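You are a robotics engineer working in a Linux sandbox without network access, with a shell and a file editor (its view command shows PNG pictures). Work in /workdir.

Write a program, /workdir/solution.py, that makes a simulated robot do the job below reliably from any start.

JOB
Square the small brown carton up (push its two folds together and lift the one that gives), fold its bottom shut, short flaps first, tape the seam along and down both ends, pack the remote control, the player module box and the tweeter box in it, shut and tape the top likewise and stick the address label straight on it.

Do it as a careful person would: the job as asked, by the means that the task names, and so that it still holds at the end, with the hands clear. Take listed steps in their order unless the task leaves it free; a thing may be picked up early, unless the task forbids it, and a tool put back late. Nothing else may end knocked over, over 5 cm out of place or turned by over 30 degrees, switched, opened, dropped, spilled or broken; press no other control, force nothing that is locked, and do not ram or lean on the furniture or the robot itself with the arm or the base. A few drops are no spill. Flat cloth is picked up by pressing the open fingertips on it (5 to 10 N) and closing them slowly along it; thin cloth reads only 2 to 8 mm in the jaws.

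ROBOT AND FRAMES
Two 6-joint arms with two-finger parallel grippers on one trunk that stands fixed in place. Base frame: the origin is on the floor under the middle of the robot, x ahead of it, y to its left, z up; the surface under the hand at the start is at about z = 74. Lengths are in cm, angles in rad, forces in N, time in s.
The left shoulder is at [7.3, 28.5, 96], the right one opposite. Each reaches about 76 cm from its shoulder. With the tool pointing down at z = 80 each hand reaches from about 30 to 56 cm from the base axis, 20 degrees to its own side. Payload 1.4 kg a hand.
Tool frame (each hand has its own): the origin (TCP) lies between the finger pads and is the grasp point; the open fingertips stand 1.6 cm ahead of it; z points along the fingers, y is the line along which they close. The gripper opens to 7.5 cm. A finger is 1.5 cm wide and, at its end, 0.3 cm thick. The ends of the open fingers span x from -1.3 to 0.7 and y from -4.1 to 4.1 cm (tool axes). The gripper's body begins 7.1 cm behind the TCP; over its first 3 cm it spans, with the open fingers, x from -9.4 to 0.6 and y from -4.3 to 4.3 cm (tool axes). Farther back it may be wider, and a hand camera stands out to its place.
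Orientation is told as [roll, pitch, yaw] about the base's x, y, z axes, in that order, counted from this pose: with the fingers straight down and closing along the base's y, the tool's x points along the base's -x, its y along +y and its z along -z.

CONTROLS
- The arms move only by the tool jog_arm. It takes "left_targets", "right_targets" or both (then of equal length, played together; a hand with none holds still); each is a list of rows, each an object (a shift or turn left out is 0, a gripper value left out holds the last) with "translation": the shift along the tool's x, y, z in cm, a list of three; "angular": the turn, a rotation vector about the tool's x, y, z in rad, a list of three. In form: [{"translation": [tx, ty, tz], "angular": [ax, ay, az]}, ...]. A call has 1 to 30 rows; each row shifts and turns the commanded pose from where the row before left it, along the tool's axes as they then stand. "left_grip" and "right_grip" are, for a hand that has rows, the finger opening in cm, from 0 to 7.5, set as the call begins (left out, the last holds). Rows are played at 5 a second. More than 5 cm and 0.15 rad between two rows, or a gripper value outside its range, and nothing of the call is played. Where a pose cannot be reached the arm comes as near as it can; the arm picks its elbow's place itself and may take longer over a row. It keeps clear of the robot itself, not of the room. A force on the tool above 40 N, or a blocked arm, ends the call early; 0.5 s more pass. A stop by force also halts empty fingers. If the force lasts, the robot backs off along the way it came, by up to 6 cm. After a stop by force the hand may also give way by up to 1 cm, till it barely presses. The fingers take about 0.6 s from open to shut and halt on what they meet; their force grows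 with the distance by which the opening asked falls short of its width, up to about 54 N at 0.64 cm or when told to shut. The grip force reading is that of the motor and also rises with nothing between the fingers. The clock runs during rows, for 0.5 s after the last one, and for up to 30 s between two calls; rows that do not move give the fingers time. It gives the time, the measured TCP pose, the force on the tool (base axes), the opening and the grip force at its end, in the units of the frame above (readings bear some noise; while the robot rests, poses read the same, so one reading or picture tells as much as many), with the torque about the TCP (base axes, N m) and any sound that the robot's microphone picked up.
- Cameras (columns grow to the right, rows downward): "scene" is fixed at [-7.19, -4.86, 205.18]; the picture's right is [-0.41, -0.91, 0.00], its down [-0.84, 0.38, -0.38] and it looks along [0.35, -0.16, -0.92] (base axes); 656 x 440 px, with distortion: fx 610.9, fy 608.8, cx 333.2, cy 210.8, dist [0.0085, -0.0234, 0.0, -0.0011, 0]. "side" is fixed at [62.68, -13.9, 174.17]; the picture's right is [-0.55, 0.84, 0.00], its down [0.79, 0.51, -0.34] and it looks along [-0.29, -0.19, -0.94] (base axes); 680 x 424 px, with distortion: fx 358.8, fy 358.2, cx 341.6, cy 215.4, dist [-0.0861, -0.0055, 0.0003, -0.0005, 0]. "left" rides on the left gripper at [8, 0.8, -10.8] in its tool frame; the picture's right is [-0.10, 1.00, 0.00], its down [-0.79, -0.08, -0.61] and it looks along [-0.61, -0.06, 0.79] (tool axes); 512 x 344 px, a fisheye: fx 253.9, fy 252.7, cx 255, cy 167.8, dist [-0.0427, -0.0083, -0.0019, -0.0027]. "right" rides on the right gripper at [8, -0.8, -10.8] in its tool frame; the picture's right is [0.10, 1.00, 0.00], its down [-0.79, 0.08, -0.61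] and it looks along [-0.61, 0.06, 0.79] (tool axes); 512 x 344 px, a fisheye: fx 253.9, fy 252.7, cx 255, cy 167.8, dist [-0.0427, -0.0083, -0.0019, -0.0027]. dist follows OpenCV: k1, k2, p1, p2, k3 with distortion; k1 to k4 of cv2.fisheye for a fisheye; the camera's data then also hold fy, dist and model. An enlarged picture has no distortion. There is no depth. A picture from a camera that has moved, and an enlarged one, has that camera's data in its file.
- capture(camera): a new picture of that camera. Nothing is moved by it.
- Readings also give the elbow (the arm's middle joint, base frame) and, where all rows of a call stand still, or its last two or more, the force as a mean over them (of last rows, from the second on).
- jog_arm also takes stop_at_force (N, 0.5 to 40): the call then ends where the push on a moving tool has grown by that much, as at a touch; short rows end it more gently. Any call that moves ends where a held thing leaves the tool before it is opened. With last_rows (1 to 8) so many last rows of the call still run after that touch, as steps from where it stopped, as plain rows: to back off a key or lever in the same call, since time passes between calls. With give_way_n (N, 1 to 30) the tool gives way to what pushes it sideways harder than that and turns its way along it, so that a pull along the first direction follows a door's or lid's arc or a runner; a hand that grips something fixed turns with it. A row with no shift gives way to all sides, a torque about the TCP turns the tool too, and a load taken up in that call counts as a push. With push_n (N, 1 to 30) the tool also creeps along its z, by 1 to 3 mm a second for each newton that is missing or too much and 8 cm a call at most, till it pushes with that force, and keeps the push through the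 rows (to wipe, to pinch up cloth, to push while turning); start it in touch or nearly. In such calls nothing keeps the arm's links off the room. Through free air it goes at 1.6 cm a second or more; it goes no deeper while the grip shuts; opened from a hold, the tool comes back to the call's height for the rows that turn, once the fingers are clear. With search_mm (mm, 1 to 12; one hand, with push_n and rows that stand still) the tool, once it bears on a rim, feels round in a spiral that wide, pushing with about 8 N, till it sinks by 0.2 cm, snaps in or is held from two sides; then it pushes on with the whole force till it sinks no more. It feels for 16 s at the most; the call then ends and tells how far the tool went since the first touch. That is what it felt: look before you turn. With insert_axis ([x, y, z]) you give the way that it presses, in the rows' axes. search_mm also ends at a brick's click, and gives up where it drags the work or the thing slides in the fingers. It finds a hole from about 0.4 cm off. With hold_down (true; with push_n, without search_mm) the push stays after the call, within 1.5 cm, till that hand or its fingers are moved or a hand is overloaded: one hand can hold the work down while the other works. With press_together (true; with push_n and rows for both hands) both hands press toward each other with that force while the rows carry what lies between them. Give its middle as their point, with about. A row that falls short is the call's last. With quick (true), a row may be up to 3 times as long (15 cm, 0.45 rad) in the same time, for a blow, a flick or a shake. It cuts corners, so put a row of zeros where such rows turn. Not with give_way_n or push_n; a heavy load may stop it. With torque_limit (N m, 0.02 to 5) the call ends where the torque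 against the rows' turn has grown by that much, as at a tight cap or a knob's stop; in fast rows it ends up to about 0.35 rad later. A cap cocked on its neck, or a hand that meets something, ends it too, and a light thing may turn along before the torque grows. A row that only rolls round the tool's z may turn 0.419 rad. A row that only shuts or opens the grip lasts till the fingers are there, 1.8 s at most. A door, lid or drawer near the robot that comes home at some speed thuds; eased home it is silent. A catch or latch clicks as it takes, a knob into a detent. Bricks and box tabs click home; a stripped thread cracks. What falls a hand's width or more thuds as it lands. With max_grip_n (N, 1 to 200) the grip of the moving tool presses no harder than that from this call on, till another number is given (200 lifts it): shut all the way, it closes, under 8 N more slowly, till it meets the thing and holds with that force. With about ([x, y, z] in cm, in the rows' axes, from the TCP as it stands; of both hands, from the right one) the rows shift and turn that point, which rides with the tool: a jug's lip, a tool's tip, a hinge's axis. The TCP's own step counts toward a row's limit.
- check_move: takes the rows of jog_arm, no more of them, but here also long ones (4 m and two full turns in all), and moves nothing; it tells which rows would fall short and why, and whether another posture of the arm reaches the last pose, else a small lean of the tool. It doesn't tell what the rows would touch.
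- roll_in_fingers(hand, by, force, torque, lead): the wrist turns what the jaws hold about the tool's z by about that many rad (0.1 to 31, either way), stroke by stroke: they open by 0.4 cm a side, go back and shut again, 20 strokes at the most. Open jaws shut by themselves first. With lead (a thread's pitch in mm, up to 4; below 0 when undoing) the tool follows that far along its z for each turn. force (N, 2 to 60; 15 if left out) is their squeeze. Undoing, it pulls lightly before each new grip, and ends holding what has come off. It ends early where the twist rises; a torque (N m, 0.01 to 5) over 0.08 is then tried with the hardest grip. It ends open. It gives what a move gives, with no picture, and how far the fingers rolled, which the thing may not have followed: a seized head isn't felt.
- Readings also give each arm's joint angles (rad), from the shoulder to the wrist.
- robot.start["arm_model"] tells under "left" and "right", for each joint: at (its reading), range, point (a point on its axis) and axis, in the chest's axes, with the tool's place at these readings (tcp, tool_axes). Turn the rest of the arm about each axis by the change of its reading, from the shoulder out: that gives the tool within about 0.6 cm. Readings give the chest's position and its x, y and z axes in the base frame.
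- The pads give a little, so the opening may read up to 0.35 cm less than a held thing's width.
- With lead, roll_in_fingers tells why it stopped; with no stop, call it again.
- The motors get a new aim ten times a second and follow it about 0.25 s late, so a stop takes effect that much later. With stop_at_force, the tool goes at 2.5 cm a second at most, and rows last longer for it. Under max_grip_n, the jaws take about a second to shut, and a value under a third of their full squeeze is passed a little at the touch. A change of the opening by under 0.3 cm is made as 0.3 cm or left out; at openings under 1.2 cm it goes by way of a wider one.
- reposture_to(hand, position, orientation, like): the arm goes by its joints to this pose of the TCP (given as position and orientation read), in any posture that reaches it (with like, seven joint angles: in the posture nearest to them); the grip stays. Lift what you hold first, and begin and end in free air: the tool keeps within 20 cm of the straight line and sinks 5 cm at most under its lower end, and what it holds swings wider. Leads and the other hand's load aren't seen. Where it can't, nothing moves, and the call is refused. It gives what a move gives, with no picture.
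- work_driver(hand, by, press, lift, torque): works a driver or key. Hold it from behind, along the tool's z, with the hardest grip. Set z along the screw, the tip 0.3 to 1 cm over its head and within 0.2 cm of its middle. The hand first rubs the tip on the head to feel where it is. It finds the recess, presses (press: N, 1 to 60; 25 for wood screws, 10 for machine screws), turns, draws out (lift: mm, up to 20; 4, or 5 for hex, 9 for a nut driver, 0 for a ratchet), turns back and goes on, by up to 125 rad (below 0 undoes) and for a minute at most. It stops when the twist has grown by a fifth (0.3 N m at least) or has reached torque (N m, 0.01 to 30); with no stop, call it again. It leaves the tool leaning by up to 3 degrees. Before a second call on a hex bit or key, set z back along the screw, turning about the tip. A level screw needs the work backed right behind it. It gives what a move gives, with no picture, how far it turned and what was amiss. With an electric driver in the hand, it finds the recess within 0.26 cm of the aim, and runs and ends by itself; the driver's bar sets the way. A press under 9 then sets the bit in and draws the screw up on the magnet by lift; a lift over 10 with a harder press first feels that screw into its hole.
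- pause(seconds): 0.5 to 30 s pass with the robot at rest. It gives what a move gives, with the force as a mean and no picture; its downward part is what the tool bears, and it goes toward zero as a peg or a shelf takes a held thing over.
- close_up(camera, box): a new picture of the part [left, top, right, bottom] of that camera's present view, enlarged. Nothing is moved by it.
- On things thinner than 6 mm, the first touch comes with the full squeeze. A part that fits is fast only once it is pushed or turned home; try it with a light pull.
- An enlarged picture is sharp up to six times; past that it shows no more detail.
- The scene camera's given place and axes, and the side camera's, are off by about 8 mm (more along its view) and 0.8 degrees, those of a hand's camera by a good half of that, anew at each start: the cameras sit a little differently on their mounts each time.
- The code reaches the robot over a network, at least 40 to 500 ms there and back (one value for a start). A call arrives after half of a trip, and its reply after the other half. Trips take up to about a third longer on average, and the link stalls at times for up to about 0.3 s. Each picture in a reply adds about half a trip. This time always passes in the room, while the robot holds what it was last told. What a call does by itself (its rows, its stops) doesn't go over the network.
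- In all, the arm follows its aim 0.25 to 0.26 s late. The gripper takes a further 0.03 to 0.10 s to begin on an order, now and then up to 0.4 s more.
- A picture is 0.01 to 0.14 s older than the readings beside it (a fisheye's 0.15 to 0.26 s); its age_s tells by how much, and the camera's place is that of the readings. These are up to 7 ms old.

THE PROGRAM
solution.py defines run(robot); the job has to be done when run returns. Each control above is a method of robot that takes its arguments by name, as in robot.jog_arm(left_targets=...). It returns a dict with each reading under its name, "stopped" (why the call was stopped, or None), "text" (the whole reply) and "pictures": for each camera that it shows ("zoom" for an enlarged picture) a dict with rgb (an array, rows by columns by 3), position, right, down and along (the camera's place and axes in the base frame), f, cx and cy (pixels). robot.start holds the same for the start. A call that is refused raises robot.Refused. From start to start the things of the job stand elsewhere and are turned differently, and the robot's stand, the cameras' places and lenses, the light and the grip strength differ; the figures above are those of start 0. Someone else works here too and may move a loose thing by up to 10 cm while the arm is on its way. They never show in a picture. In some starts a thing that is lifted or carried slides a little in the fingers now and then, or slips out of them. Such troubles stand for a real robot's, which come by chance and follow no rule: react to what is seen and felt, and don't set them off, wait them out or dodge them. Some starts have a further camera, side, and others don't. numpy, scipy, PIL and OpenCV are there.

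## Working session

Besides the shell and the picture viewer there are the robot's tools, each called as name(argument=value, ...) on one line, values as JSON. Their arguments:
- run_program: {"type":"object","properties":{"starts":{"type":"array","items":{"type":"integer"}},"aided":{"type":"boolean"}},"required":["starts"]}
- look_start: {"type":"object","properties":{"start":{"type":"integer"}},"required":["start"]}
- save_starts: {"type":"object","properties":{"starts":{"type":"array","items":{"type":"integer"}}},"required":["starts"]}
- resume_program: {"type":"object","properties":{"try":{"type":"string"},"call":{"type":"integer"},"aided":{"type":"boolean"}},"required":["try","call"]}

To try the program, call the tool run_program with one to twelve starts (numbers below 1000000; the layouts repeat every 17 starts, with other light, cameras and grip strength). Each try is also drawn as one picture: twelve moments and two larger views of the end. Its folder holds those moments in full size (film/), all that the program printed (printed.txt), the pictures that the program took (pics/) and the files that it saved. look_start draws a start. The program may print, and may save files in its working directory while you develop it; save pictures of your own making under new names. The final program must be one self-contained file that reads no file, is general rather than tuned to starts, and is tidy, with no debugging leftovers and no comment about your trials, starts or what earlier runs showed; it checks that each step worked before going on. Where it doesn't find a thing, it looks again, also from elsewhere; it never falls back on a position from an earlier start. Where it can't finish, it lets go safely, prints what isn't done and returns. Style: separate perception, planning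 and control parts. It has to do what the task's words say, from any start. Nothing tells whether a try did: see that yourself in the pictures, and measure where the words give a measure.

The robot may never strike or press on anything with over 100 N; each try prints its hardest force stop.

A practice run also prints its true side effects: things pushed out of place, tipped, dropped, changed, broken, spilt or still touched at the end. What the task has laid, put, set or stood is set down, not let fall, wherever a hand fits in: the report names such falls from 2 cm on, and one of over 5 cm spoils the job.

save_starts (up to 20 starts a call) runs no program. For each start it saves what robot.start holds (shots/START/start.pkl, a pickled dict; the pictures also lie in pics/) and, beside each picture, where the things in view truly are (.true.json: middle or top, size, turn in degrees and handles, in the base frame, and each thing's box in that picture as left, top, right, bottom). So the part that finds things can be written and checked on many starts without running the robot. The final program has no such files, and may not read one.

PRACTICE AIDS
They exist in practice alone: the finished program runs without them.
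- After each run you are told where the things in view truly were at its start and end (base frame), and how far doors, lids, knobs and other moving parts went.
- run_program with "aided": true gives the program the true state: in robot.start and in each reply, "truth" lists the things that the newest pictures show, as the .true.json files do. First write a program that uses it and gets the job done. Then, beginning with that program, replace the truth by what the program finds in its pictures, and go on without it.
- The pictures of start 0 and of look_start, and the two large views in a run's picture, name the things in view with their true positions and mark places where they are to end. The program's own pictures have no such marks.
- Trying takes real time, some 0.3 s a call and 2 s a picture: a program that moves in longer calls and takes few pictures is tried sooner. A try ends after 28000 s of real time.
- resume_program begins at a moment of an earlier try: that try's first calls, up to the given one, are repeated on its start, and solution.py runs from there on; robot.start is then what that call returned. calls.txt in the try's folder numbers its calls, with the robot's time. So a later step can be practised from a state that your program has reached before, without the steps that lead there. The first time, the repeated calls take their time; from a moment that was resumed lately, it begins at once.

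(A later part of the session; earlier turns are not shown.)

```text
truly, at the start (base frame, cm): remote control middle [50.0, 3.1, 74.9], turned -156.0 degrees; small brown carton inside top [36.3, -20.4, 81.3], turned -128.0 degrees; player module box middle [59.2, 7.9, 75.4], turned -39.0 degrees; tweeter box middle [36.0, -0.9, 75.8], turned -93.0 degrees; address label middle [64.8, -4.7, 81.5], turned -103.0 degrees; small brown carton back bottom flap middle [24.5, -28.9, 75.1], turned to 0.0 degrees (shut 90.0, open 0.0); small brown carton back wall middle [31.1, -34.0, 75.1], turned to 178.0 degrees (shut 90.0, open 0.0); small brown carton front bottom flap middle [33.0, -17.8, 74.2], turned to 0.0 degrees (shut 90.0, open 0.0); small brown carton right bottom flap middle [22.9, -31.5, 74.4], turned to -0.0 degrees (shut 90.0, open 0.0); small brown carton left bottom flap middle [35.2, -15.7, 74.8], turned to 0.0 degrees (shut 90.0, open 0.0); small brown carton right wall middle [29.3, -36.4, 74.4], turned to 2.0 degrees (shut 90.0, open 0.0); small brown carton left wall middle [41.5, -20.6, 74.8], turned to 2.0 degrees (shut 90.0, open 0.0); small brown carton back top flap middle [37.8, -39.1, 75.1], turned to 0.0 degrees (shut 90.0, open 0.0); small brown carton front top flap middle [46.3, -28.1, 74.2], turned to 0.0 degrees (shut 90.0, open 0.0); small brown carton right top flap middle [35.6, -41.3, 74.4], turned to -0.0 degrees (shut 90.0, open 0.0); small brown carton left top flap middle [47.8, -25.4, 74.8], turned to 0.0 degrees (shut 90.0, open 0.0)
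truly, at the end (base frame, cm): small brown carton middle [30.7, -21.4, 79.0], turned 85.0 degrees; remote control middle [-2.8, -71.3, 74.9], turned 57.0 degrees; small brown carton inside top [37.8, -22.0, 74.8], turned 85.0 degrees; player module box middle [59.2, 7.9, 75.4], turned -39.0 degrees; tweeter box middle [36.0, 0.0, 75.8], turned -85.0 degrees; address label middle [64.8, -4.7, 81.5], turned -103.0 degrees; cone driver middle [-10.8, -76.0, 75.8], turned -136.0 degrees; cone driver middle [-7.4, -83.2, 75.8], turned -134.0 degrees; rubber seal middle [-16.6, -68.2, 74.4], turned -134.0 degrees; cone driver middle [-16.3, -80.9, 75.8], turned -134.0 degrees; rubber seal middle [-22.8, -74.7, 74.4], turned -134.0 degrees; filter board middle [-22.4, -62.0, 75.0], turned -134.0 degrees; red tape gun middle [11.4, -55.5, 76.9], turned -9.0 degrees; line transformer middle [-28.2, -68.1, 75.7], turned -134.0 degrees; thumb nut middle [-34.5, -73.9, 74.7], turned -134.0 degrees; thumb nut middle [-38.3, -77.9, 74.7], turned -134.0 degrees
truly, parts that move: small brown carton back bottom flap turns from 90 (shut) to 0 (open) degrees: 0 at the start, -10.1 to 90.4 on the way, 90.3 at the end; small brown carton back wall turns from 90 (shut) to 0 (open) degrees: 178 at the start, 45 to 178 on the way, 90.8 at the end; small brown carton front bottom flap turns from 90 (shut) to 0 (open) degrees: 0 at the start, -1.5 to 90.4 on the way, 90.3 at the end; small brown carton right bottom flap turns from 90 (shut) to 0 (open) degrees: -0 at the start, -0.9 to 122.4 on the way, 89.9 at the end; small brown carton left bottom flap turns from 90 (shut) to 0 (open) degrees: 0 at the start, -0.6 to 130.1 on the way, 89.9 at the end; small brown carton right wall turns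 from 90 (shut) to 0 (open) degrees: 2 at the start, 2 to 135 on the way, 89.2 at the end; small brown carton left wall turns from 90 (shut) to 0 (open) degrees: 2 at the start, 2 to 135 on the way, 89.2 at the end; small brown carton back top flap turns from 90 (shut) to 0 (open) degrees: 0 at the start, -11.8 to 5.3 on the way, 0.4 at the end
Stopped because the remote control cannot be picked up. Not done: pack the remote control; pack the player module box; pack the tweeter box; shut the top and tape it from one end; turn it end for end; tape the top from the other end; stick the label on; take the hands clear.

start 107: the program ran to its end; ended at 1408 s after 1013 calls; force stops 1, the hardest at 40 N; side effects: none; picture: runs/079_start107/film.png
truly, at the start (base frame, cm): remote control middle [47.7, -1.6, 74.9], turned 30.0 degrees; small brown carton inside top [29.1, -7.1, 81.3], turned -149.0 degrees; player module box middle [47.4, 18.5, 75.4], turned -122.0 degrees; tweeter box middle [51.8, 6.8, 75.8], turned -21.0 degrees; address label middle [66.7, 1.8, 81.5], turned -153.0 degrees; small brown carton left wall middle [33.9, -9.1, 74.8], turned to 2.0 degrees (shut 90.0, open 0.0); small brown carton left top flap middle [38.0, -16.0, 74.8], turned to 0.0 degrees (shut 90.0, open 0.0); small brown carton front top flap middle [35.6, -17.8, 74.2], turned to 0.0 degrees (shut 90.0, open 0.0); small brown carton left bottom flap middle [29.7, -2.3, 74.8], turned to 0.0 degrees (shut 90.0, open 0.0); small brown carton front bottom flap middle [27.0, -3.5, 74.2], turned to 0.0 degrees (shut 90.0, open 0.0); small brown carton back wall middle [19.3, -17.9, 75.1], turned to 178.0 degrees (shut 90.0, open 0.0); small brown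 carton back top flap middle [23.7, -25.1, 75.1], turned to 0.0 degrees (shut 90.0, open 0.0); small brown carton back bottom flap middle [15.0, -10.7, 75.1], turned to 0.0 degrees (shut 90.0, open 0.0); carton leaflet middle [50.0, -35.8, 87.3], turned -128.0 degrees; label feeder middle [68.2, -1.1, 77.7], turned -153.0 degrees
truly, at the end (base frame, cm): small brown carton middle [45.2, -9.5, 79.0], turned -88.0 degrees; address label middle [41.1, -9.7, 84.0], turned 180.0 degrees; small brown carton back top flap middle [34.4, -10.1, 83.8], turned to 90.3 degrees (shut 90.0, open 0.0); small brown carton right top flap middle [38.2, -16.5, 83.4], turned to 90.0 degrees (shut 90.0, open 0.0); small brown carton front top flap middle [41.6, -9.7, 83.8], turned to 90.3 degrees (shut 90.0, open 0.0); small brown carton back wall middle [30.8, -10.2, 79.0], turned to 90.6 degrees (shut 90.0, open 0.0); small brown carton left top flap middle [37.8, -3.3, 83.4], turned to 90.0 degrees (shut 90.0, open 0.0); small brown carton right wall middle [38.4, -20.1, 79.0], turned to 89.4 degrees (shut 90.0, open 0.0); small brown carton left wall middle [37.6, 0.3, 79.0], turned to 89.4 degrees (shut 90.0, open 0.0); carton leaflet middle [50.0, -35.8, 87.3], turned -128.0 degrees
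truly, parts that move: small brown carton left wall turns from 90 (shut) to 0 (open) degrees: 2 at the start, 2 to 135 on the way, 89.4 at the end; small brown carton left top flap turns from 90 (shut) to 0 (open) degrees: 0 at the start, 0 to 115.1 on the way, 90 at the end; small brown carton front top flap turns from 90 (shut) to 0 (open) degrees: 0 at the start, -0.1 to 90.4 on the way, 90.3 at the end; small brown carton left bottom flap turns from 90 (shut) to 0 (open) degrees: 0 at the start, 0 to 126.1 on the way, 89.7 at the end; small brown carton front bottom flap turns from 90 (shut) to 0 (open) degrees: 0 at the start, -0.7 to 90.4 on the way, 90 at the end; small brown carton back wall turns from 90 (shut) to 0 (open) degrees: 178 at the start, 45 to 178 on the way, 90.6 at the end; small brown carton back top flap turns from 90 (shut) to 0 (open) degrees: 0 at the start, -12.6 to 90.3 on the way, 90.3 at the end; small brown carton back bottom flap turns from 90 (shut) to 0 (open) degrees: 0 at the start, -11.5 to 90.3 on the way, 90 at the end

start 108: the program ran to its end; ended at 1577 s after 998 calls; force stops 1, the hardest at 40 N; side effects: none; picture: runs/079_start108/film.png
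truly, at the start (base frame, cm): small brown carton middle [45.6, -33.5, 74.2], turned -144.0 degrees; remote control middle [55.9, -9.7, 74.9], turned -47.0 degrees; small brown carton inside top [43.1, -30.1, 81.3], turned -144.0 degrees; player module box middle [51.8, -1.0, 75.4], turned 76.0 degrees; tweeter box middle [69.8, -5.8, 75.8], turned -41.0 degrees; address label middle [60.3, -17.1, 81.5], turned -156.0 degrees; small brown carton back bottom flap middle [29.3, -34.8, 75.1], turned to 0.0 degrees (shut 90.0, open 0.0); small brown carton front bottom flap middle [40.7, -26.7, 74.2], turned to 0.0 degrees (shut 90.0, open 0.0); small brown carton right bottom flap middle [27.1, -36.9, 74.4], turned to -0.0 degrees (shut 90.0, open 0.0); small brown carton left bottom flap middle [43.4, -25.3, 74.8], turned to 0.0 degrees (shut 90.0, open 0.0); small brown carton back wall middle [34.2, -41.6, 75.1], turned to 178.0 degrees (shut 90.0, open 0.0); small brown carton left wall middle [48.0, -31.8, 74.8], turned to 2.0 degrees (shut 90.0, open 0.0); small brown carton back top flap middle [39.0, -48.5, 75.1], turned to 0.0 degrees (shut 90.0, open 0.0); small brown carton front top flap middle [50.4, -40.3, 74.2], turned to 0.0 degrees (shut 90.0, open 0.0); small brown carton left top flap middle [52.7, -38.3, 74.8], turned to 0.0 degrees (shut 90.0, open 0.0); label feeder middle [61.6, -20.1, 77.7], turned -156.0 degrees
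truly, at the end (base frame, cm): small brown carton middle [46.8, -23.7, 79.0], turned -104.0 degrees; address label middle [36.4, -21.2, 84.0], turned 167.0 degrees; small brown carton back top flap middle [36.2, -21.3, 83.8], turned to 90.3 degrees (shut 90.0, open 0.0); small brown carton right top flap middle [38.2, -28.5, 83.4], turned to 90.0 degrees (shut 90.0, open 0.0); small brown carton front top flap middle [43.3, -22.8, 83.8], turned to 90.3 degrees (shut 90.0, open 0.0); small brown carton back wall middle [32.8, -20.4, 79.0], turned to 90.5 degrees (shut 90.0, open 0.0); small brown carton left top flap middle [41.3, -15.6, 83.4], turned to 90.0 degrees (shut 90.0, open 0.0); small brown carton right wall middle [37.4, -32.0, 79.0], turned to 89.5 degrees (shut 90.0, open 0.0); small brown carton left wall middle [42.1, -12.1, 79.0], turned to 89.5 degrees (shut 90.0, open 0.0); label feeder middle [61.6, -20.1, 77.7], turned -156.0 degrees; red tape gun middle [9.2, -56.3, 76.9], turned -20.0 degrees
truly, parts that move: small brown carton back bottom flap turns from 90 (shut) to 0 (open) degrees: 0 at the start, -11 to 90.4 on the way, 90 at the end; small brown carton front bottom flap turns from 90 (shut) to 0 (open) degrees: 0 at the start, -0.4 to 90.4 on the way, 90 at the end; small brown carton right bottom flap turns from 90 (shut) to 0 (open) degrees: -0 at the start, -0 to 116.5 on the way, 89.7 at the end; small brown carton left bottom flap turns from 90 (shut) to 0 (open) degrees: 0 at the start, 0 to 128.1 on the way, 89.7 at the end; small brown carton back wall turns from 90 (shut) to 0 (open) degrees: 178 at the start, 45 to 178 on the way, 90.5 at the end; small brown carton left wall turns from 90 (shut) to 0 (open) degrees: 2 at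 the start, 2 to 135 on the way, 89.5 at the end; small brown carton back top flap turns from 90 (shut) to 0 (open) degrees: 0 at the start, -2.2 to 90.4 on the way, 90.3 at the end; small brown carton front top flap turns from 90 (shut) to 0 (open) degrees: 0 at the start, -0.7 to 90.3 on the way, 90.3 at the end

start 109: the program ran to its end; ended at 1514 s after 1022 calls; force stops 0; side effects: none; picture: runs/079_start109/film.png
truly, at the start (base frame, cm): small brown carton middle [23.8, -21.7, 74.2], turned -123.0 degrees; remote control middle [48.5, -17.2, 74.9], turned -143.0 degrees; small brown carton inside top [20.3, -19.4, 81.3], turned -123.0 degrees; player module box middle [49.4, 7.7, 75.4], turned -43.0 degrees; tweeter box middle [33.3, -6.3, 75.8], turned 35.0 degrees; address label middle [52.7, -6.1, 81.5], turned -136.0 degrees; small brown carton left top flap middle [32.2, -23.6, 74.8], turned to 0.0 degrees (shut 90.0, open 0.0); small brown carton front top flap middle [30.9, -26.3, 74.2], turned to 0.0 degrees (shut 90.0, open 0.0); carton leaflet middle [50.6, -45.7, 87.3], turned -127.0 degrees; small brown carton back top flap middle [23.2, -38.0, 75.1], turned to 0.0 degrees (shut 90.0, open 0.0); small brown carton left wall middle [25.5, -19.2, 74.8], turned to 2.0 degrees (shut 90.0, open 0.0); small brown carton left bottom flap middle [18.8, -14.9, 74.8], turned to 0.0 degrees (shut 90.0, open 0.0); small brown carton front bottom flap middle [16.8, -17.2, 74.2], turned to 0.0 degrees (shut 90.0, open 0.0); small brown carton back wall middle [16.2, -33.5, 75.1], turned to 178.0 degrees (shut 90.0, open 0.0); label feeder middle [55.0, -8.5, 77.7], turned -136.0 degrees; small brown carton back bottom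 flap middle [9.2, -28.9, 75.1], turned to 0.0 degrees (shut 90.0, open 0.0)
truly, at the end (base frame, cm): small brown carton middle [43.1, -22.5, 79.0], turned -93.0 degrees; address label middle [32.8, -21.9, 84.0], turned 178.0 degrees; small brown carton back top flap middle [32.3, -21.9, 83.8], turned to 90.3 degrees (shut 90.0, open 0.0); small brown carton right top flap middle [35.6, -28.7, 83.4], turned to 90.0 degrees (shut 90.0, open 0.0); small brown carton front top flap middle [39.5, -22.3, 83.8], turned to 90.3 degrees (shut 90.0, open 0.0); small brown carton back wall middle [28.7, -21.7, 79.0], turned to 89.8 degrees (shut 90.0, open 0.0); small brown carton left top flap middle [36.2, -15.5, 83.4], turned to 90.0 degrees (shut 90.0, open 0.0); small brown carton right wall middle [35.4, -32.3, 79.0], turned to 90.2 degrees (shut 90.0, open 0.0); small brown carton left wall middle [36.4, -11.9, 79.0], turned to 90.2 degrees (shut 90.0, open 0.0); carton leaflet middle [50.6, -45.7, 87.3], turned -127.0 degrees; label feeder middle [55.0, -8.5, 77.7], turned -137.0 degrees; red tape gun middle [-1.5, -51.1, 76.9], turned -15.0 degrees
truly, parts that move: small brown carton left top flap turns from 90 (shut) to 0 (open) degrees: 0 at the start, 0 to 110.4 on the way, 90 at the end; small brown carton front top flap turns from 90 (shut) to 0 (open) degrees: 0 at the start, -2 to 90.4 on the way, 90.3 at the end; small brown carton back top flap turns from 90 (shut) to 0 (open) degrees: 0 at the start, -11.5 to 90.4 on the way, 90.3 at the end; small brown carton left wall turns from 90 (shut) to 0 (open) degrees: 2 at the start, 2 to 135 on the way, 90.2 at the end; small brown carton left bottom flap turns from 90 (shut) to 0 (open) degrees: 0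 at the start, 0 to 130.5 on the way, 89.7 at the end; small brown carton front bottom flap turns from 90 (shut) to 0 (open) degrees: 0 at the start, -1.4 to 90.4 on the way, 90 at the end; small brown carton back wall turns from 90 (shut) to 0 (open) degrees: 178 at the start, 45 to 178 on the way, 89.8 at the end; small brown carton back bottom flap turns from 90 (shut) to 0 (open) degrees: 0 at the start, -11.1 to 90.3 on the way, 90 at the end

start 110: the program ran to its end; ended at 1430 s after 927 calls; force stops 0; side effects: none; picture: runs/079_start110/film.png
truly, at the start (base frame, cm): small brown carton middle [35.5, -28.4, 74.2], turned -150.0 degrees; remote control middle [42.3, 6.7, 74.9], turned 12.0 degrees; small brown carton inside top [33.4, -24.7, 81.3], turned -150.0 degrees; player module box middle [31.7, -5.5, 75.4], turned -50.0 degrees; tweeter box middle [48.3, -6.5, 75.8], turned -124.0 degrees; address label middle [56.2, -11.2, 81.5], turned -117.0 degrees; small brown carton back wall middle [23.3, -35.3, 75.1], turned to 178.0 degrees (shut 90.0, open 0.0); small brown carton left wall middle [38.1, -26.9, 74.8], turned to 2.0 degrees (shut 90.0, open 0.0); small brown carton back bottom flap middle [19.2, -28.0, 75.1], turned to 0.0 degrees (shut 90.0, open 0.0); small brown carton left bottom flap middle [34.1, -19.9, 74.8], turned to 0.0 degrees (shut 90.0, open 0.0); small brown carton front bottom flap middle [31.3, -21.1, 74.2], turned to 0.0 degrees (shut 90.0, open 0.0); small brown carton right wall middle [20.7, -36.8, 74.4], turned to 2.0 degrees (shut 90.0, open 0.0); small brown carton back top flap middle [27.5, -42.6, 75.1], turned to 0.0 degrees (shut 90.0, open 0.0); small brown carton front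 top flap middle [39.6, -35.7, 74.2], turned to 0.0 degrees (shut 90.0, open 0.0); small brown carton left top flap middle [42.0, -33.8, 74.8], turned to 0.0 degrees (shut 90.0, open 0.0); carton leaflet middle [43.5, -59.0, 87.3], turned -128.0 degrees
truly, at the end (base frame, cm): small brown carton middle [43.7, -18.4, 79.0], turned -96.0 degrees; address label middle [33.4, -16.7, 84.0], turned 176.0 degrees; small brown carton back top flap middle [32.9, -17.4, 83.8], turned to 90.3 degrees (shut 90.0, open 0.0); small brown carton right top flap middle [35.9, -24.3, 83.4], turned to 90.0 degrees (shut 90.0, open 0.0); small brown carton front top flap middle [40.1, -18.1, 83.8], turned to 90.3 degrees (shut 90.0, open 0.0); small brown carton back wall middle [29.4, -17.1, 79.0], turned to 90.2 degrees (shut 90.0, open 0.0); small brown carton left top flap middle [37.2, -11.2, 83.4], turned to 90.0 degrees (shut 90.0, open 0.0); small brown carton right wall middle [35.5, -27.9, 79.0], turned to 89.8 degrees (shut 90.0, open 0.0); small brown carton left wall middle [37.5, -7.6, 79.0], turned to 89.8 degrees (shut 90.0, open 0.0); label feeder middle [59.1, -12.7, 77.7], turned -117.0 degrees; red tape gun middle [6.2, -52.7, 76.9], turned -12.0 degrees
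truly, parts that move: small brown carton back wall turns from 90 (shut) to 0 (open) degrees: 178 at the start, 45 to 178 on the way, 90.2 at the end; small brown carton left wall turns from 90 (shut) to 0 (open) degrees: 2 at the start, 2 to 135 on the way, 89.8 at the end; small brown carton back bottom flap turns from 90 (shut) to 0 (open) degrees: 0 at the start, -9.6 to 90.3 on the way, 90 at the end; small brown carton left bottom flap turns from 90 (shut) to 0 (open) degrees: 0 at the start, -0.3 to 130.6 on the way, 89.7 at the end; small brown carton front bottom flap turns from 90 (shut) to 0 (open) degrees: 0 at the start, -1.4 to 90.4 on the way, 90 at the end; small brown carton right wall turns from 90 (shut) to 0 (open) degrees: 2 at the start, 2 to 135 on the way, 89.8 at the end; small brown carton back top flap turns from 90 (shut) to 0 (open) degrees: 0 at the start, -11.5 to 90.3 on the way, 90.3 at the end; small brown carton front top flap turns from 90 (shut) to 0 (open) degrees: 0 at the start, -1.6 to 90.4 on the way, 90.3 at the end

start 111: the program ran to its end; ended at 1481 s after 971 calls; force stops 0; side effects: none; picture: runs/079_start111/film.png
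truly, at the start (base frame, cm): small brown carton middle [28.5, 2.3, 74.2], turned -72.0 degrees; remote control middle [39.7, 21.6, 74.9], turned -40.0 degrees; small brown carton inside top [24.5, 1.0, 81.3], turned -72.0 degrees; player module box middle [23.8, 25.6, 75.4], turned 112.0 degrees; tweeter box middle [32.1, 33.9, 75.8], turned -91.0 degrees; address label middle [44.6, 37.2, 81.5], turned -62.0 degrees; small brown carton left wall middle [27.6, 5.2, 74.8], turned to 2.0 degrees (shut 90.0, open 0.0); small brown carton left bottom flap middle [20.0, 2.7, 74.8], turned to 0.0 degrees (shut 90.0, open 0.0); small brown carton front bottom flap middle [20.5, -0.3, 74.2], turned to 0.0 degrees (shut 90.0, open 0.0); label feeder middle [47.5, 38.8, 77.7], turned -62.0 degrees; small brown carton back wall middle [32.9, -11.0, 75.1], turned to 178.0 degrees (shut 90.0, open 0.0); small brown carton back bottom flap middle [24.9, -13.6, 75.1], turned to 0.0 degrees (shut 90.0, open 0.0); small brown carton left top flap middle [35.2, 7.7, 74.8], turned to 0.0 degrees (shut 90.0, open 0.0); small brown carton front top flap middle [36.5, 4.9, 74.2], turned to 0.0 degrees (shut 90.0, open 0.0); small brown carton back top flap middle [40.9, -8.3, 75.1], turned to 0.0 degrees (shut 90.0, open 0.0); carton leaflet middle [66.4, -3.6, 87.3], turned -80.0 degrees
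truly, at the end (base frame, cm): small brown carton middle [47.2, -15.9, 79.0], turned -92.0 degrees; address label middle [36.3, -15.7, 84.0], turned 179.0 degrees; small brown carton back top flap middle [36.4, -15.7, 83.8], turned to 90.3 degrees (shut 90.0, open 0.0); small brown carton right top flap middle [39.8, -22.4, 83.4], turned to 90.0 degrees (shut 90.0, open 0.0); small brown carton front top flap middle [43.7, -15.8, 83.8], turned to 90.3 degrees (shut 90.0, open 0.0); small brown carton back wall middle [32.9, -15.6, 79.0], turned to 90.4 degrees (shut 90.0, open 0.0); small brown carton left top flap middle [40.3, -9.2, 83.4], turned to 90.0 degrees (shut 90.0, open 0.0); small brown carton right wall middle [39.7, -25.9, 79.0], turned to 89.6 degrees (shut 90.0, open 0.0); small brown carton left wall middle [40.4, -5.6, 79.0], turned to 89.6 degrees (shut 90.0, open 0.0); red tape gun middle [38.1, -47.9, 76.9], turned 34.0 degrees; carton leaflet middle [66.4, -3.6, 87.3], turned -80.0 degrees; label feeder middle [47.5, 38.8, 77.7], turned -62.0 degrees
truly, parts that move: small brown carton left wall turns from 90 (shut) to 0 (open) degrees: 2 at the start, 2 to 135 on the way, 89.6 at the end; small brown carton left bottom flap turns from 90 (shut) to 0 (open) degrees: 0 at the start, 0 to 128.3 on the way, 89.7 at the end; small brown carton front bottom flap turns from 90 (shut) to 0 (open) degrees: 0 at the start, -0.4 to 90.3 on the way, 90 at the end; small brown carton back wall turns from 90 (shut) to 0 (open) degrees: 178 at the start, 45 to 178 on the way, 90.4 at the end; small brown carton back bottom flap turns from 90 (shut) to 0 (open) degrees: 0 at the start, -12.4 to 90.4 on the way, 90 at the end; small brown carton left top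 flap turns from 90 (shut) to 0 (open) degrees: 0 at the start, 0 to 117.2 on the way, 90 at the end; small brown carton front top flap turns from 90 (shut) to 0 (open) degrees: 0 at the start, -0.3 to 90.3 on the way, 90.3 at the end; small brown carton back top flap turns from 90 (shut) to 0 (open) degrees: 0 at the start, -12.4 to 90.4 on the way, 90.3 at the end
```

View /workdir/runs/079_start103/film.png

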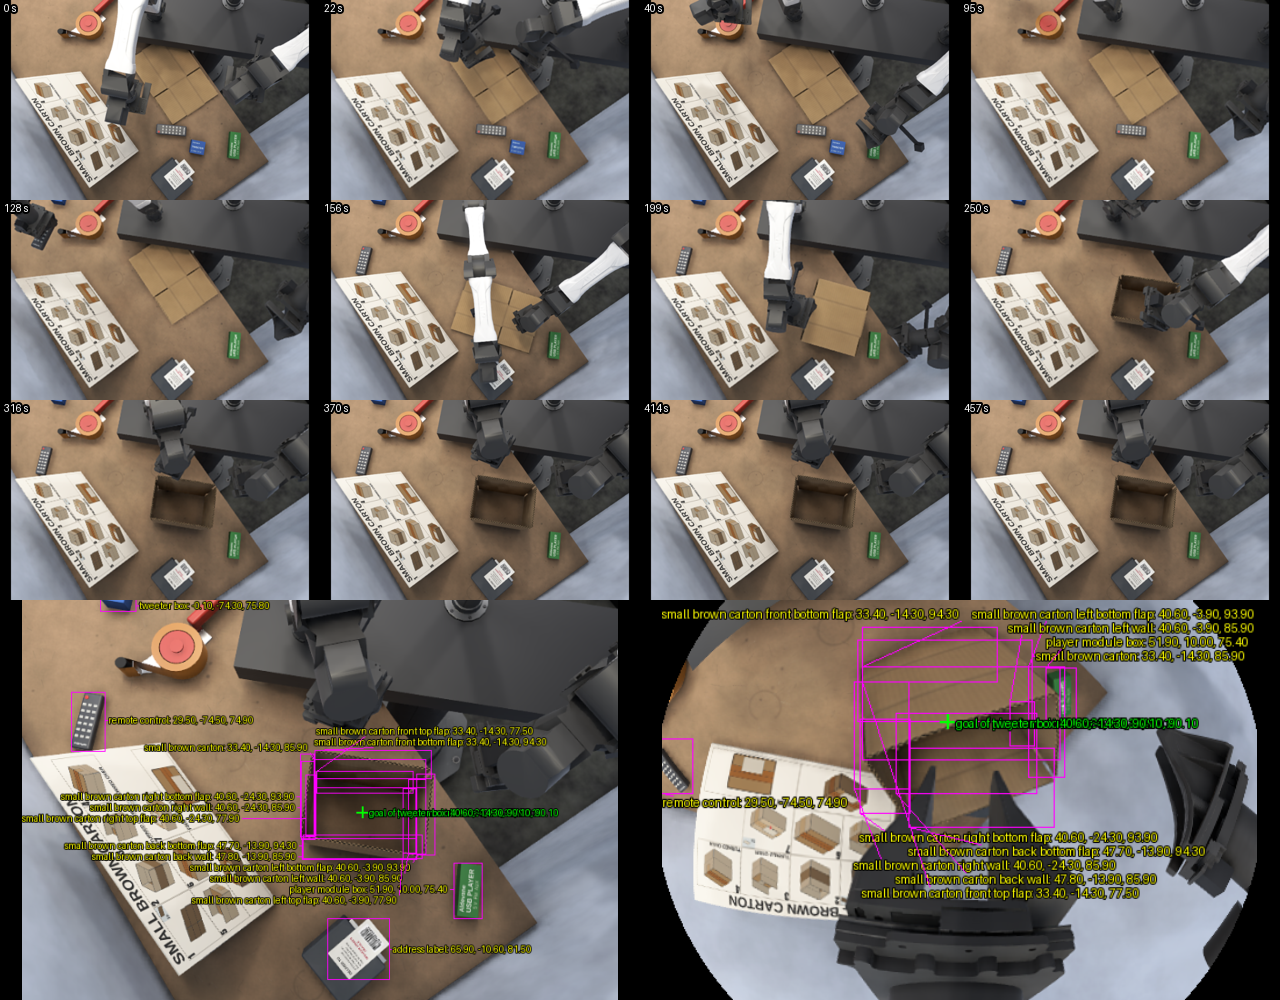

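```bash
cd /workdir; ls runs/079_start103 runs/079_start103/pics | head -30; ls runs/079_start103/pics | wc -l; tail -90 runs/079_start103/calls.txt | cut -c1-110 | awk 'NR%2==0' | head -50
```

```text
runs/079_start103:
calls.txt
film
film.png
pics
printed.txt
solution.py

runs/079_start103/pics:
000_left.json
000_left.png
000_right.json
000_right.png
000_scene.json
000_scene.png
000_side.json
000_side.png
001_scene.json
001_scene.png
002_side.json
002_side.png
004_left.json
004_left.png
007_right.json
007_right.png
009_left.json
009_left.png
011_right.json
011_right.png
014_left.json
346
187 327.1 s capture
189 328.0 s capture
191 328.6 s close_up
193 337.4 s capture
195 337.9 s capture
197 344.6 s jog_arm
199 346.6 s jog_arm
201 348.6 s capture
203 349.5 s capture
205 350.1 s close_up
207 358.8 s jog_arm
209 359.5 s capture
211 360.1 s capture
213 367.6 s jog_arm
215 369.9 s jog_arm
217 370.7 s capture
219 371.6 s capture
221 372.2 s close_up
223 381.2 s capture
225 381.8 s capture
227 388.5 s jog_arm
229 390.4 s jog_arm
231 392.4 s capture
233 393.3 s capture
235 393.9 s close_up
237 402.3 s jog_arm
239 403.0 s capture
241 403.6 s capture
243 411.1 s jog_arm
245 413.4 s jog_arm
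247 414.2 s capture
249 415.1 s capture
251 415.7 s close_up
253 424.7 s capture
255 425.3 s capture
257 432.0 s jog_arm
259 433.8 s jog_arm
261 435.8 s capture
263 436.7 s capture
265 437.3 s close_up
267 446.0 s jog_arm
269 446.7 s capture
271 447.3 s capture
273 454.4 s jog_arm
275 456.8 s jog_arm
```

```bash
cd /workdir && cat src/f_work.py
```

```text
# =============================================================================
# The job: seeing, planning and moving put together
# =============================================================================

class Work:
    def __init__(self, robot):
        self.calibration = Calibration()
        self.arms = Arms(robot, self.calibration)
        self.eyes = Eyes(robot, self.arms, self.calibration)
        self.world = World()
        self.spot = self.bed = self.gun_home = self.gun_stand = self.label_hold = None
        self.outcomes, self.immovable = [], set()

    def choose(self, ways, *without):
        """The numbers of the best ways, and their room. A single hand also keeps clear of the other one."""
        others = None if len(ways) == 2 else self.arms.balls(OTHER[next(iter(ways))])
        return choose(self.calibration, ways, self.world.obstacles(*without), others)

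    def room(self, ways, *without):
        return choose(self.calibration, ways, self.world.obstacles(*without))[1]

    def plan(self, ways):
        """The stages of the best ways to work on the carton."""
        return chosen(ways, self.choose(ways, 'carton')[0])

    def approach(self, name, *plans, busy=False, enough=1.):
        """Take the hands to where the first plan with enough room begins, and see that the thing is still there.

        Returns the plan's stages. A hand that has no part in it makes way, unless it is busy.
        """
        def made(plan):
            return plan(self.world.carton if name == 'carton' else self.world.places[name])

        for _ in range(5):
            rated = []
            for plan in plans:
                ways = made(plan)
                rated.append((*(self.choose(ways, name) if busy else choose(self.calibration, ways, self.world.obstacles(name))), plan))
                if rated[-1][1] > enough:
                    break
            numbers, room, plan = max(rated, key=lambda rating: rating[1])
            ways, before = made(plan), self.world.place(name)
            if room < .5 and not busy and not self.arms.loads and make_way(self, name, ways):
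                continue
            if room < -1.5:
                raise Trouble(f'the hands have no room at the {name}')
            self.go_to(ways, numbers, busy)
            self.look(name, stay=busy)
            apart, turned = distance(before, self.world.place(name))
            if apart < 2.5 and turned < .25:
                stages = chosen(made(plan), numbers)
                if apart + 10 * turned > .7:
                    self.arms.move(stages['ready'])
                return stages
        raise Trouble(f'the {name} does not stay in its place')

    def go_to(self, ways, numbers, busy=False):
        """Take the hands to the first poses of these ways."""
        goals = {hand: ways[hand].poses[number, 0] for hand, number in numbers.items()}
        grips = {hand: ways[hand].opening for hand in ways if hand not in self.arms.loads}
        if len(ways) == 1 and not busy:
            (hand, number), = numbers.items()
            arm = self.calibration.arm(hand)
            joints, swept = arm.solve(ways[hand].poses[number])[0], np.tile(np.pad(ways[hand].swept[::7], [(0, 0), (0, 1)]), 2)
            for coming in (joints[:1], np.linspace(self.arms.joints(hand), joints[0], 6)):
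                needed = np.vstack([*arm.balls(np.vstack([coming, joints]), WIDE_OPEN), swept])
                if ball_gaps(self.arms.balls(OTHER[hand]), needed).min() < 6 + len(coming):
                    goals[OTHER[hand]] = self.view(OTHER[hand], origin(goals[hand]), 38, others=needed + [0, 0, 0, 4 + len(coming)] * 2)
                if self.routes(goals, grips):
                    break
        self.travel(goals, grips)

    def play(self, stages, **paces):
        for name, pace in paces.items():
            self.arms.move(stages[name], pace)

    def release(self, hand, place, opening):
        """Open the jaws, and note where their load is left."""
        name = self.arms.loads.pop(hand).name
        self.world.held.discard(name)
        self.world.places[name] = place
        self.arms.aims[hand] = Aim(self.arms.aims[hand].pose)
        self.arms.grip({hand: opening})

    def regard(self, hand):
        """See how its load now lies in a hand."""
        load = self.arms.loads[hand]
        load.pose = fit_held(load.name, load.pose, *self.eyes.take(hand), self.calibration)
        return load

    def routes(self, goals, grips):
        """Clear routes of the hands to poses: one move for both if they can go together, else one for each, or none."""
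        arms, obstacles = self.arms, self.world.obstacles()
        openings = {hand: max(arms.opening(hand), grips.get(hand, 0)) for hand in HANDS}

        def balls(hand, joints):
            return self.calibration.arm(hand).balls(joints, openings[hand], arms.load_balls(hand))

        def routed(hand, others):
            arm = self.calibration.arm(hand)
            goal = np.clip(arm.solve(goals[hand])[0], JOINT_LOW, JOINT_HIGH)
            return route(arm, arms.joints(hand), goal, openings[hand], arms.load_balls(hand), obstacles, balls(OTHER[hand], others))

        for first in goals:
            second = OTHER[first]
            routes = {first: routed(first, arms.joints(second))}
            if routes[first] is not None and second in goals:
                routes[second] = routed(second, routes[first][-1])
            if any(way is None for way in routes.values()):
                continue
            if second in goals:
                together = in_step(routes)
                gaps = ball_gaps(*(balls(hand, np.linspace(way[:-1], way[1:], 20)) for hand, way in together.items())).min(-1)
                if gaps.min() > min(3, gaps[0, 0] - .3, gaps[-1, -1] - .3):
                    return [{hand: way[1:] for hand, way in together.items()}]
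                if ball_gaps(balls(first, routes[first][-1]), balls(second, routes[second][0])).min() < min(2, gaps[-1, -1] - .3):
                    continue
            return [{hand: way[1:]} for hand, way in routes.items()]
        return []

    def travel(self, goals, grips=None):
        """Take the hands through free air to poses."""
        grips = grips or {}
        moves = self.routes(goals, grips)
        if not moves:
            raise Trouble('there is no clear way for the hands')
        for ways in moves:
            self.arms.follow(ways, .55 if self.arms.loads.keys() & ways else 1., {hand: grips[hand] for hand in grips.keys() & ways})

    def view(self, hand, target, far, liking=lambda joints: 0, others=None):
        """A pose from which the hand's camera sees a point, or if need be a nearer one, clear of other balls or else of the other arm."""
        poses = viewing(target, far * np.array([.9, 1.05, 1.2, 1.5, 2]), span(.6, 1.5, .15),
                        bearing(hand, target) + span(-1.4, 1.4, .35), span(-1, 1, .5))
        joints = self.calibration.arm(hand).solve(poses)[0]
        eyes, screens = apply(poses, Calibration.LENS), self.world.obstacles('carton') + TRUNK
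        hidden = np.mean([screens.hide(target + vec(aside, 0, 8), eyes) for aside in (-5, 0, 5)], 0)
        remote = np.maximum(norm(eyes - target) / far - 1.2, 0)
        ways = Ways(WIDE_OPEN, liking(joints) - stride(joints, self.arms.joints(hand)) / 80 - 6 * hidden - 12 * remote,
                    load=self.arms.load_balls(hand), slack=np.full(HAND_BALLS, -2.), look=[poses])
        others = self.arms.balls(OTHER[hand]) if others is None else others
        numbers, room = choose(self.calibration, {hand: ways}, self.world.obstacles(), others)
        beyond = (target - SHOULDER[hand] - 35 * X) * [1, 1, 0]
        if room < -.5 and norm(beyond) > 30:
            return self.view(hand, target - 15 * unit(beyond), far, liking, others)
        return poses[numbers[hand]]

    def look_around(self, targets=None, far=38):
        """Pictures from all cameras, with those of the hands on a point each, by default on either side of the table."""
        targets = targets or {LEFT: apply(self.world.table, vec(20, 22)), RIGHT: apply(self.world.table, vec(88, 22))}
        left, arm = self.view(LEFT, targets[LEFT], far, others=np.array([[30, -50, 105, 22.] * 2])), self.calibration.arm(LEFT)
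        right = self.view(RIGHT, targets[RIGHT], far, others=arm.balls(arm.solve(left)[0], WIDE_OPEN))
        self.travel({LEFT: left, RIGHT: right})
        return self.eyes.take(*HANDS, *self.eyes.fixed)

    def peer(self, target, direction):
        """Pictures of a point, with the right hand's camera in this direction from it."""
        def liking(joints):
            return 15 * unit(apply(tool_pose(RIGHT, joints), Calibration.LENS) - target) @ unit(direction)

        self.travel({RIGHT: self.view(RIGHT, target, 30, liking)})
        return self.eyes.watch(target, 25)

    def watch(self, name):
        middle = origin(self.world.carton.middle if name == 'carton' else self.world.places[name])
        return self.eyes.watch(middle, 25 if name == 'carton' else 20)

    def sight(self, name, pictures, within=NEARBY):
        return recognise(self.world, name, pictures, self.calibration, within)

    def glance(self, name, within=NEARBY):
        return self.sight(name, self.watch(name), within)

    def review(self):
        """See whether any of the loose things has been moved."""
        pictures = self.eyes.take(*self.eyes.fixed)
        for name in (GUN, *GOODS):
            if name in self.world.places.keys() - self.world.held:
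                self.sight(name, pictures)

    def look(self, name, stay=False):
        """See where a thing is now. Unless the hands have to stay, they look from elsewhere if need be."""
        if self.glance(name) or stay:
            return
        pictures = self.look_around(dict.fromkeys(HANDS, origin(self.world.place(name))), 32)
        if not self.sight(name, pictures):
            self.world.lost |= {name} & {GUN, *GOODS}
            self.seek(name, pictures)

    def seek(self, name, pictures):
        """Find a thing anywhere on the table, in these pictures or in further ones from other places."""
        tries = [{hand: apply(self.world.table, vec(52 + SIDE[hand] * aside, deep)) for hand in HANDS}
                 for aside, deep in ((25, 30), (10, 18), (40, 12))]
        if not self.sight(name, pictures, ANYWHERE) and not any(self.sight(name, self.look_around(targets, 32), ANYWHERE) for targets in tries):
            raise Trouble(f'the {name} is nowhere to be seen')

    def foresee(self, *outcomes):
        """Note the states in which the next moves may leave the carton, the intended one first."""
        self.outcomes = outcomes

    def judge(self):
        """See which of the foreseen states the carton is in, and return the pictures that show it."""
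        world, outcomes = self.world, self.outcomes or [self.world.carton]
        world.carton, target = outcomes[0], origin(outcomes[0].middle)
        pictures = self.eyes.watch(target, 25)
        for attempt in range(3):
            if attempt == 2:
                pictures = self.look_around(dict.fromkeys(HANDS, target))
            carton, estimate = find_carton(world, outcomes, pictures, self.calibration, (0, NEARBY + 4, ANYWHERE)[attempt])
            if estimate.support > .45 - .05 * attempt:
                world.carton, self.calibration.errors, self.outcomes = carton, estimate.errors, []
                return pictures
        raise Trouble('the carton is not as expected')

    def expect(self, angles):
        """See where the carton is, now that these flaps are folded, and return the pictures that show it."""
        world = self.world
        world.carton, pictures = world.carton.folded(angles), self.watch('carton')
        if not recognise(world, 'carton', pictures, self.calibration):
            raise Trouble('the carton is not as expected')
        return pictures

    def check_flaps(self, angles):
        """See that the carton is in its place, with these flaps folded about so far, and return the angles that show."""
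        world, pictures = self.world, self.expect(angles)
        seen = read_flaps(world, pictures)
        if any(seen.flaps[flap] < min(angle, QUARTER) - .3 for flap, angle in angles.items()):
            world.carton = seen
            raise Trouble('a flap does not fold')
        return seen.flaps
```

```bash
cd /workdir && cat src/c3_fit.py src/c4_eyes.py
```

```text
# =============================================================================
# Perception: fitting the outline of a thing to pictures
# =============================================================================

ERRORS = len(Calibration.DOUBT)
HAND_SHAKE, FIXED_SHAKE = np.array([.12] * 3 + [.004] * 3), np.array([.08] * 3 + [.0003] * 3)
EDGE_NOISE = 2.5
COLOUR_STEP = np.float32([.12, .03, .16])
# An open finger's end as the hand's camera sees it, in the tool's frame.
FINGER_OUTLINE = vec(.68, [2.6, 3.28, 3.79, 3.99, 4.43, 5.18], [-2.8, .23, 1.54, 1.55, -1, -2.8])


@dataclass
class Model:
    """A thing's boxes as a function of some values, and its colour."""
    boxes: callable
    colour: str
    inner_edges: float = 0.


@dataclass
class Estimate:
    """The calibration's errors followed by a thing's values, with their joint certainty.

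    The support is the share of the outline in view that was found in the pictures.
    """
    mean: np.ndarray
    certainty: np.ndarray
    support: float = 0.
    edges: int = 0

    @staticmethod
    def guess(calibration, values, doubt):
        return Estimate(np.r_[calibration.surveyed, values],
                        block_diag(calibration.certainty, np.diag(np.asarray(doubt, float) ** -2)))

    @property
    def values(self):
        return self.mean[ERRORS:]

    @property
    def errors(self):
        return self.mean[:ERRORS]


def leading(certainty, count):
    """The certainty of the first values alone."""
    return np.linalg.inv(np.linalg.inv(certainty)[:count, :count])


def contours(boxes, eye):
    """Points on the edges that bound the boxes as seen from the eye: their box, their place in it, the way out."""
    found = []
    for number, (size, seen_from) in enumerate(zip(boxes.sizes, apply(inverse(boxes.poses), eye))):
        for axis in np.flatnonzero(size > 1.5):
            along, one, two = np.roll(np.eye(3), -axis, 0)
            count = int(size[axis] ** .8 * 1.4)
            for faces in product((one, -one), (two, -two)):
                corner = sum(faces) * size / 2
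                if ((seen_from - corner) @ faces[0] > 0) != ((seen_from - corner) @ faces[1] > 0):
                    out = (seen_from - corner) @ one * two - (seen_from - corner) @ two * one
                    found += [(number, corner + along * size[axis] * ((step + .5) / count - .5), out * (out @ sum(faces)), along)
                              for step in range(count)]
    numbers, places, outward, along = map(np.array, zip(*found))
    return numbers, places, rotate(boxes.poses[numbers], unit(outward)), rotate(boxes.poses[numbers], along)


class Outline:
    """Points of a thing's outline in a picture, each with the likeliest edges on a line across it."""

    def __init__(self, picture, model, boxes, obstacles):
        self.picture, self.colour = picture, model.colour
        eye = origin(picture.pose)
        numbers, places, outward, along = contours(boxes, eye)
        points = apply(boxes.poses[numbers], places)
        outer = ~boxes.hide(eye, eye + 3 * (points + .04 * outward - eye)) & ~boxes.hide(eye, eye + 3 * (points + .7 * outward - eye))
        weights = np.where(outer, 1., model.inner_edges)
        used = (weights > 0) & picture.shows(points + .04 * outward + .05 * unit(eye - points), obstacles + boxes)
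        self.numbers, self.places, self.outer, self.weights = numbers[used], places[used], outer[used], weights[used]
        self.pixels = picture.project(points[used])
        self.normals = unit(picture.project((points + .1 * along)[used]) - self.pixels)[:, ::-1] * [1, -1]
        self.normals *= np.sign((self.normals * (picture.project((points + .1 * outward)[used]) - self.pixels)).sum(1))[:, None]

    def offsets(self, cameras, poses):
        """How far out, in pixels, the points come to lie for other poses of the camera or of the boxes."""
        points = apply((self.picture.pose @ inverse(cameras))[..., None, :, :], apply(poses[..., self.numbers, :, :], self.places))
        return ((self.picture.project(points) - self.pixels) * self.normals).sum(-1)

    def edges(self, reach):
        """The offsets and the strengths of the three best edges within reach of each point."""
        lines = self.pixels[:, None] + np.arange(-reach - 4, reach + 5)[:, None] * self.normals[:, None]
        aside = self.normals[:, None, ::-1] * [2, -2]
        colours = sum(cv2.remap(self.picture.colours, np.float32(lines + side * aside), None, cv2.INTER_LINEAR)
                      for side in (-1, 0, 1)) / 3
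        step = norm((colours[:, 2:-4] - colours[:, 4:-2]) / COLOUR_STEP)
        before, step, after = step[:, :-2], step[:, 1:-1], step[:, 2:]
        alike = likeness((colours[:, :-2] + colours[:, 1:-1] + colours[:, 2:]) / 3, self.colour)
        strengths = (alike[:, :-6] * (1 - np.where(self.outer, .85, 0)[:, None] * alike[:, 6:]) * step ** 2 / (step ** 2 + .3)
                     * (step > np.maximum(before, after)) * pick(self.picture.valid, lines[:, 4:-4]))
        offsets = np.arange(-reach, reach + 1) + np.clip((after - before) / (4 * step - 2 * before - 2 * after + 1e-9), -.5, .5)
        best = np.argsort(-strengths, 1)[:, :3]
        return np.take_along_axis(offsets, best, 1), np.take_along_axis(strengths, best, 1) * self.weights[:, None]


def align(slopes, offsets, strengths, centre, certainty, blur):
    """The change of the unknowns that best lays the points on their edges, its certainty, and each point's support."""
    def nearest(changes, width, some=slice(None)):
        misses = offsets[some] - (changes @ slopes[some].T)[..., None]
        supports = strengths[some] * np.exp(-np.float32(misses / width) ** 2 / 2)
        best = supports.argmax(-1)[..., None]
        return np.take_along_axis(misses, best, -1)[..., 0], np.take_along_axis(supports, best, -1)[..., 0]

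    def merit(changes, width, skip=1):
        strain = ((changes - centre) @ certainty * (changes - centre)).sum(1)
        return nearest(changes, width, slice(None, None, skip))[1].sum(1) * skip - .5 * strain

    changes = np.zeros((1, len(centre)))
    if blur > 3:
        spread = np.linalg.cholesky(np.linalg.inv(certainty))
        _, effects, ways = np.linalg.svd(slopes @ spread, full_matrices=False)
        ways = ways[effects > effects[0] / 7] @ spread.T
        trials = centre + 1.2 * np.random.default_rng(0).normal(size=(1500, len(ways))) @ ways
        changes = np.vstack([changes, trials[np.argsort(-merit(trials, blur, len(slopes) // 200 + 1))[:10]]])
    for width in np.geomspace(blur, 1.5, 7):
        misses, supports = nearest(changes, width)
        weighted = np.swapaxes(slopes * supports[..., None], 1, 2) / EDGE_NOISE ** 2
        gained = certainty + weighted @ slopes
        pull = weighted @ misses[..., None] + ((centre - changes) @ certainty)[..., None]
        changes = changes + np.linalg.solve(gained, pull)[..., 0]
    best = np.argmax(merit(changes, 2.))
    return changes[best], gained[best], nearest(changes[best], 2.)[1]


def fit(model, pictures, prior, obstacles=Boxes(), start=None):
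    """Improve an estimate by pictures. Without a start that is close already, search as far as its doubt goes."""
    known = len(prior.mean)
    shakes = np.concatenate([HAND_SHAKE if picture.camera in HANDS else FIXED_SHAKE for picture in pictures])
    centre, certainty = np.r_[prior.mean, 0 * shakes], block_diag(prior.certainty, np.diag(shakes ** -2))
    unknowns = np.r_[prior.mean if start is None else start, 0 * shakes]
    for sweep in range(3):
        values, nudge = unknowns[ERRORS:known], 1e-4
        boxes = model.boxes(*values)
        nudged = np.array([model.boxes(*other).poses for other in values + nudge * np.eye(len(values))])
        found, blur = [], 2.5
        for number, picture in enumerate(pictures):
            shake = known + 6 * number + np.arange(6)
            picture.place(Calibration(unknowns[:ERRORS]), unknowns[shake])
            outline = Outline(picture, model, boxes, obstacles)
            if len(outline.pixels) < 5:
                continue
            columns = np.r_[Calibration.PART[picture.camera], shake]
            cameras = np.array([Calibration(other[:ERRORS]).camera_pose(picture) @ twist(other[shake])
                                for other in unknowns + nudge * np.eye(len(unknowns))[columns]])
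            slopes = np.zeros((len(outline.pixels), len(unknowns)))
            slopes[:, columns] = outline.offsets(cameras, boxes.poses).T / nudge
            slopes[:, ERRORS:known] = outline.offsets(picture.pose, nudged).T / nudge
            reach = 7
            if sweep == 0 and start is None:
                doubt = np.sqrt((slopes @ np.linalg.inv(certainty) * slopes).sum(1).mean())
                reach, blur = int(np.clip(3.5 * doubt, 7, 70)), max(blur, min(doubt / 3, 6))
            found.append((slopes, *outline.edges(reach), outline.outer))
        if not found:
            return replace(prior, support=0., edges=0)
        slopes, offsets, strengths, outer = map(np.concatenate, zip(*found))
        change, gained, supports = align(slopes, offsets, strengths, centre - unknowns, certainty, blur)
        unknowns = unknowns + change
    return Estimate(unknowns[:known], leading(gained, known), supports[outer].sum() / (outer.sum() + 3), outer.sum())


def dark_shape(pictures, outline):
    """By how many pixels a dark shape, the same in all pictures, lies off its expected outline, which runs clockwise."""
    shifts = np.stack(grid(span(-28, 28, .5), span(-28, 28, .5)), -1)
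    points = shifts[:, None] + np.concatenate(np.linspace(outline[:-1], outline[1:], 10, axis=1))
    outward, contrast = np.repeat(unit(np.diff(outline, axis=0))[:, ::-1] * [1, -1], 10, 0), 0
    for picture in pictures:
        red = np.sqrt(cv2.GaussianBlur(np.float32(picture.rgb[..., 0]), (0, 0), 1))
        outside, inside = (cv2.remap(red, np.float32(points + side * outward), None, cv2.INTER_LINEAR) for side in (1, -1))
        contrast += np.maximum(outside - inside, 0).sum(1)
    return shifts[np.argmax(contrast)]


def find_mount(calibration, pictures):
    """Learn how a hand's camera sits from where its pictures show the open fingers."""
    picture, hand = pictures[0], pictures[0].camera
    fingers = np.array([FINGER_OUTLINE[::-1] * [1, -1, 1], FINGER_OUTLINE])

    def expected(errors):
        trial = Calibration(errors)
        tool = trial.arm(hand).pose(picture.joints[hand])
        return picture.project(apply(picture.pose @ inverse(trial.camera_pose(picture)) @ tool, fingers))

    outlines = expected(calibration.errors)
    shifts = np.ravel([dark_shape(pictures, outline) for outline in outlines])
    slopes = np.array([(expected(errors) - outlines)[:, 2].ravel() for errors in calibration.errors + 1e-4 * np.eye(ERRORS)]) / 1e-4
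    calibration.certainty = calibration.certainty + slopes @ slopes.T
    calibration.errors = calibration.surveyed = calibration.errors + np.linalg.solve(calibration.certainty, slopes @ shifts)


# =============================================================================
# Perception: taking pictures, and what is known of the room
# =============================================================================

GAZE = unit(vec(-.41, 0, .91))


class Eyes:
    def __init__(self, robot, arms, calibration):
        self.robot, self.arms, self.calibration = robot, arms, calibration
        self.first = {camera: self._picture(camera, data) for camera, data in robot.start['pictures'].items()}
        self.fixed = [camera for camera in self.first if camera not in HANDS]

    def take(self, *cameras):
        time.sleep(.25)
        return [self._picture(camera, self.robot.capture(camera=camera)['pictures'][camera]) for camera in cameras]

    def zoom(self, point, radius):
        """Enlarged pictures of what the fixed cameras see around a point."""
        pictures = []
        for camera in self.fixed:
            whole = self.first[camera]
            half = radius * whole.focal / norm(point - origin(whole.pose))
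            box = np.clip(whole.project(point) + [-half, half], 0, whole.valid.shape[::-1]).astype(int)
            if np.min(box[1] - box[0]) >= 20:
                pictures.append(self._picture(camera, self.robot.close_up(camera=camera, box=box.ravel().tolist())['pictures']['zoom']))
        return pictures

    def watch(self, point, radius):
        """Pictures of a point from the hands' cameras that face it, and from the fixed ones."""
        facing = [hand for hand in HANDS if unit(apply(inverse(self.arms.pose(hand)), point) - Calibration.LENS) @ GAZE > .55]
        return self.take(*facing) + self.zoom(point, radius)

    def _picture(self, camera, data):
        return Picture(camera, data, self.arms, self.calibration)


class World:
    """Where the things were last seen, which of them are in a hand, and which have been lost sight of."""

    def __init__(self):
        self.table = self.depth = self.carton = None
        self.places, self.held, self.lost, self.clutter = {}, set(), set(), Boxes()

    def place(self, name):
        return self.carton.foot if name == 'carton' else self.places[name]

    def goods(self):
        """The goods that lie on the table."""
        return [name for name in GOODS if name in self.places and name not in self.held | self.lost]

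    def walls(self):
        return Boxes(self.table @ at([[-10, 0, 50], [0, self.depth + 10, 50]]), [[20, 400, 200], [400, 20, 200]])

    def inset(self, points):
        """How far points are from the table's edges, negative beyond them."""
        along, deep, _ = np.moveaxis(apply(inverse(self.table), points), -1, 0)
        return np.minimum(along, np.minimum(deep, self.depth - deep))

    def obstacles(self, *without):
        boxes = self.walls() + self.clutter
        if self.carton and 'carton' not in without:
            boxes += self.carton.boxes()
        for name, place in self.places.items():
            if name not in {*without, *self.held, *self.lost - {GUN}}:
                boxes += bulk(name, place)
        return boxes
```

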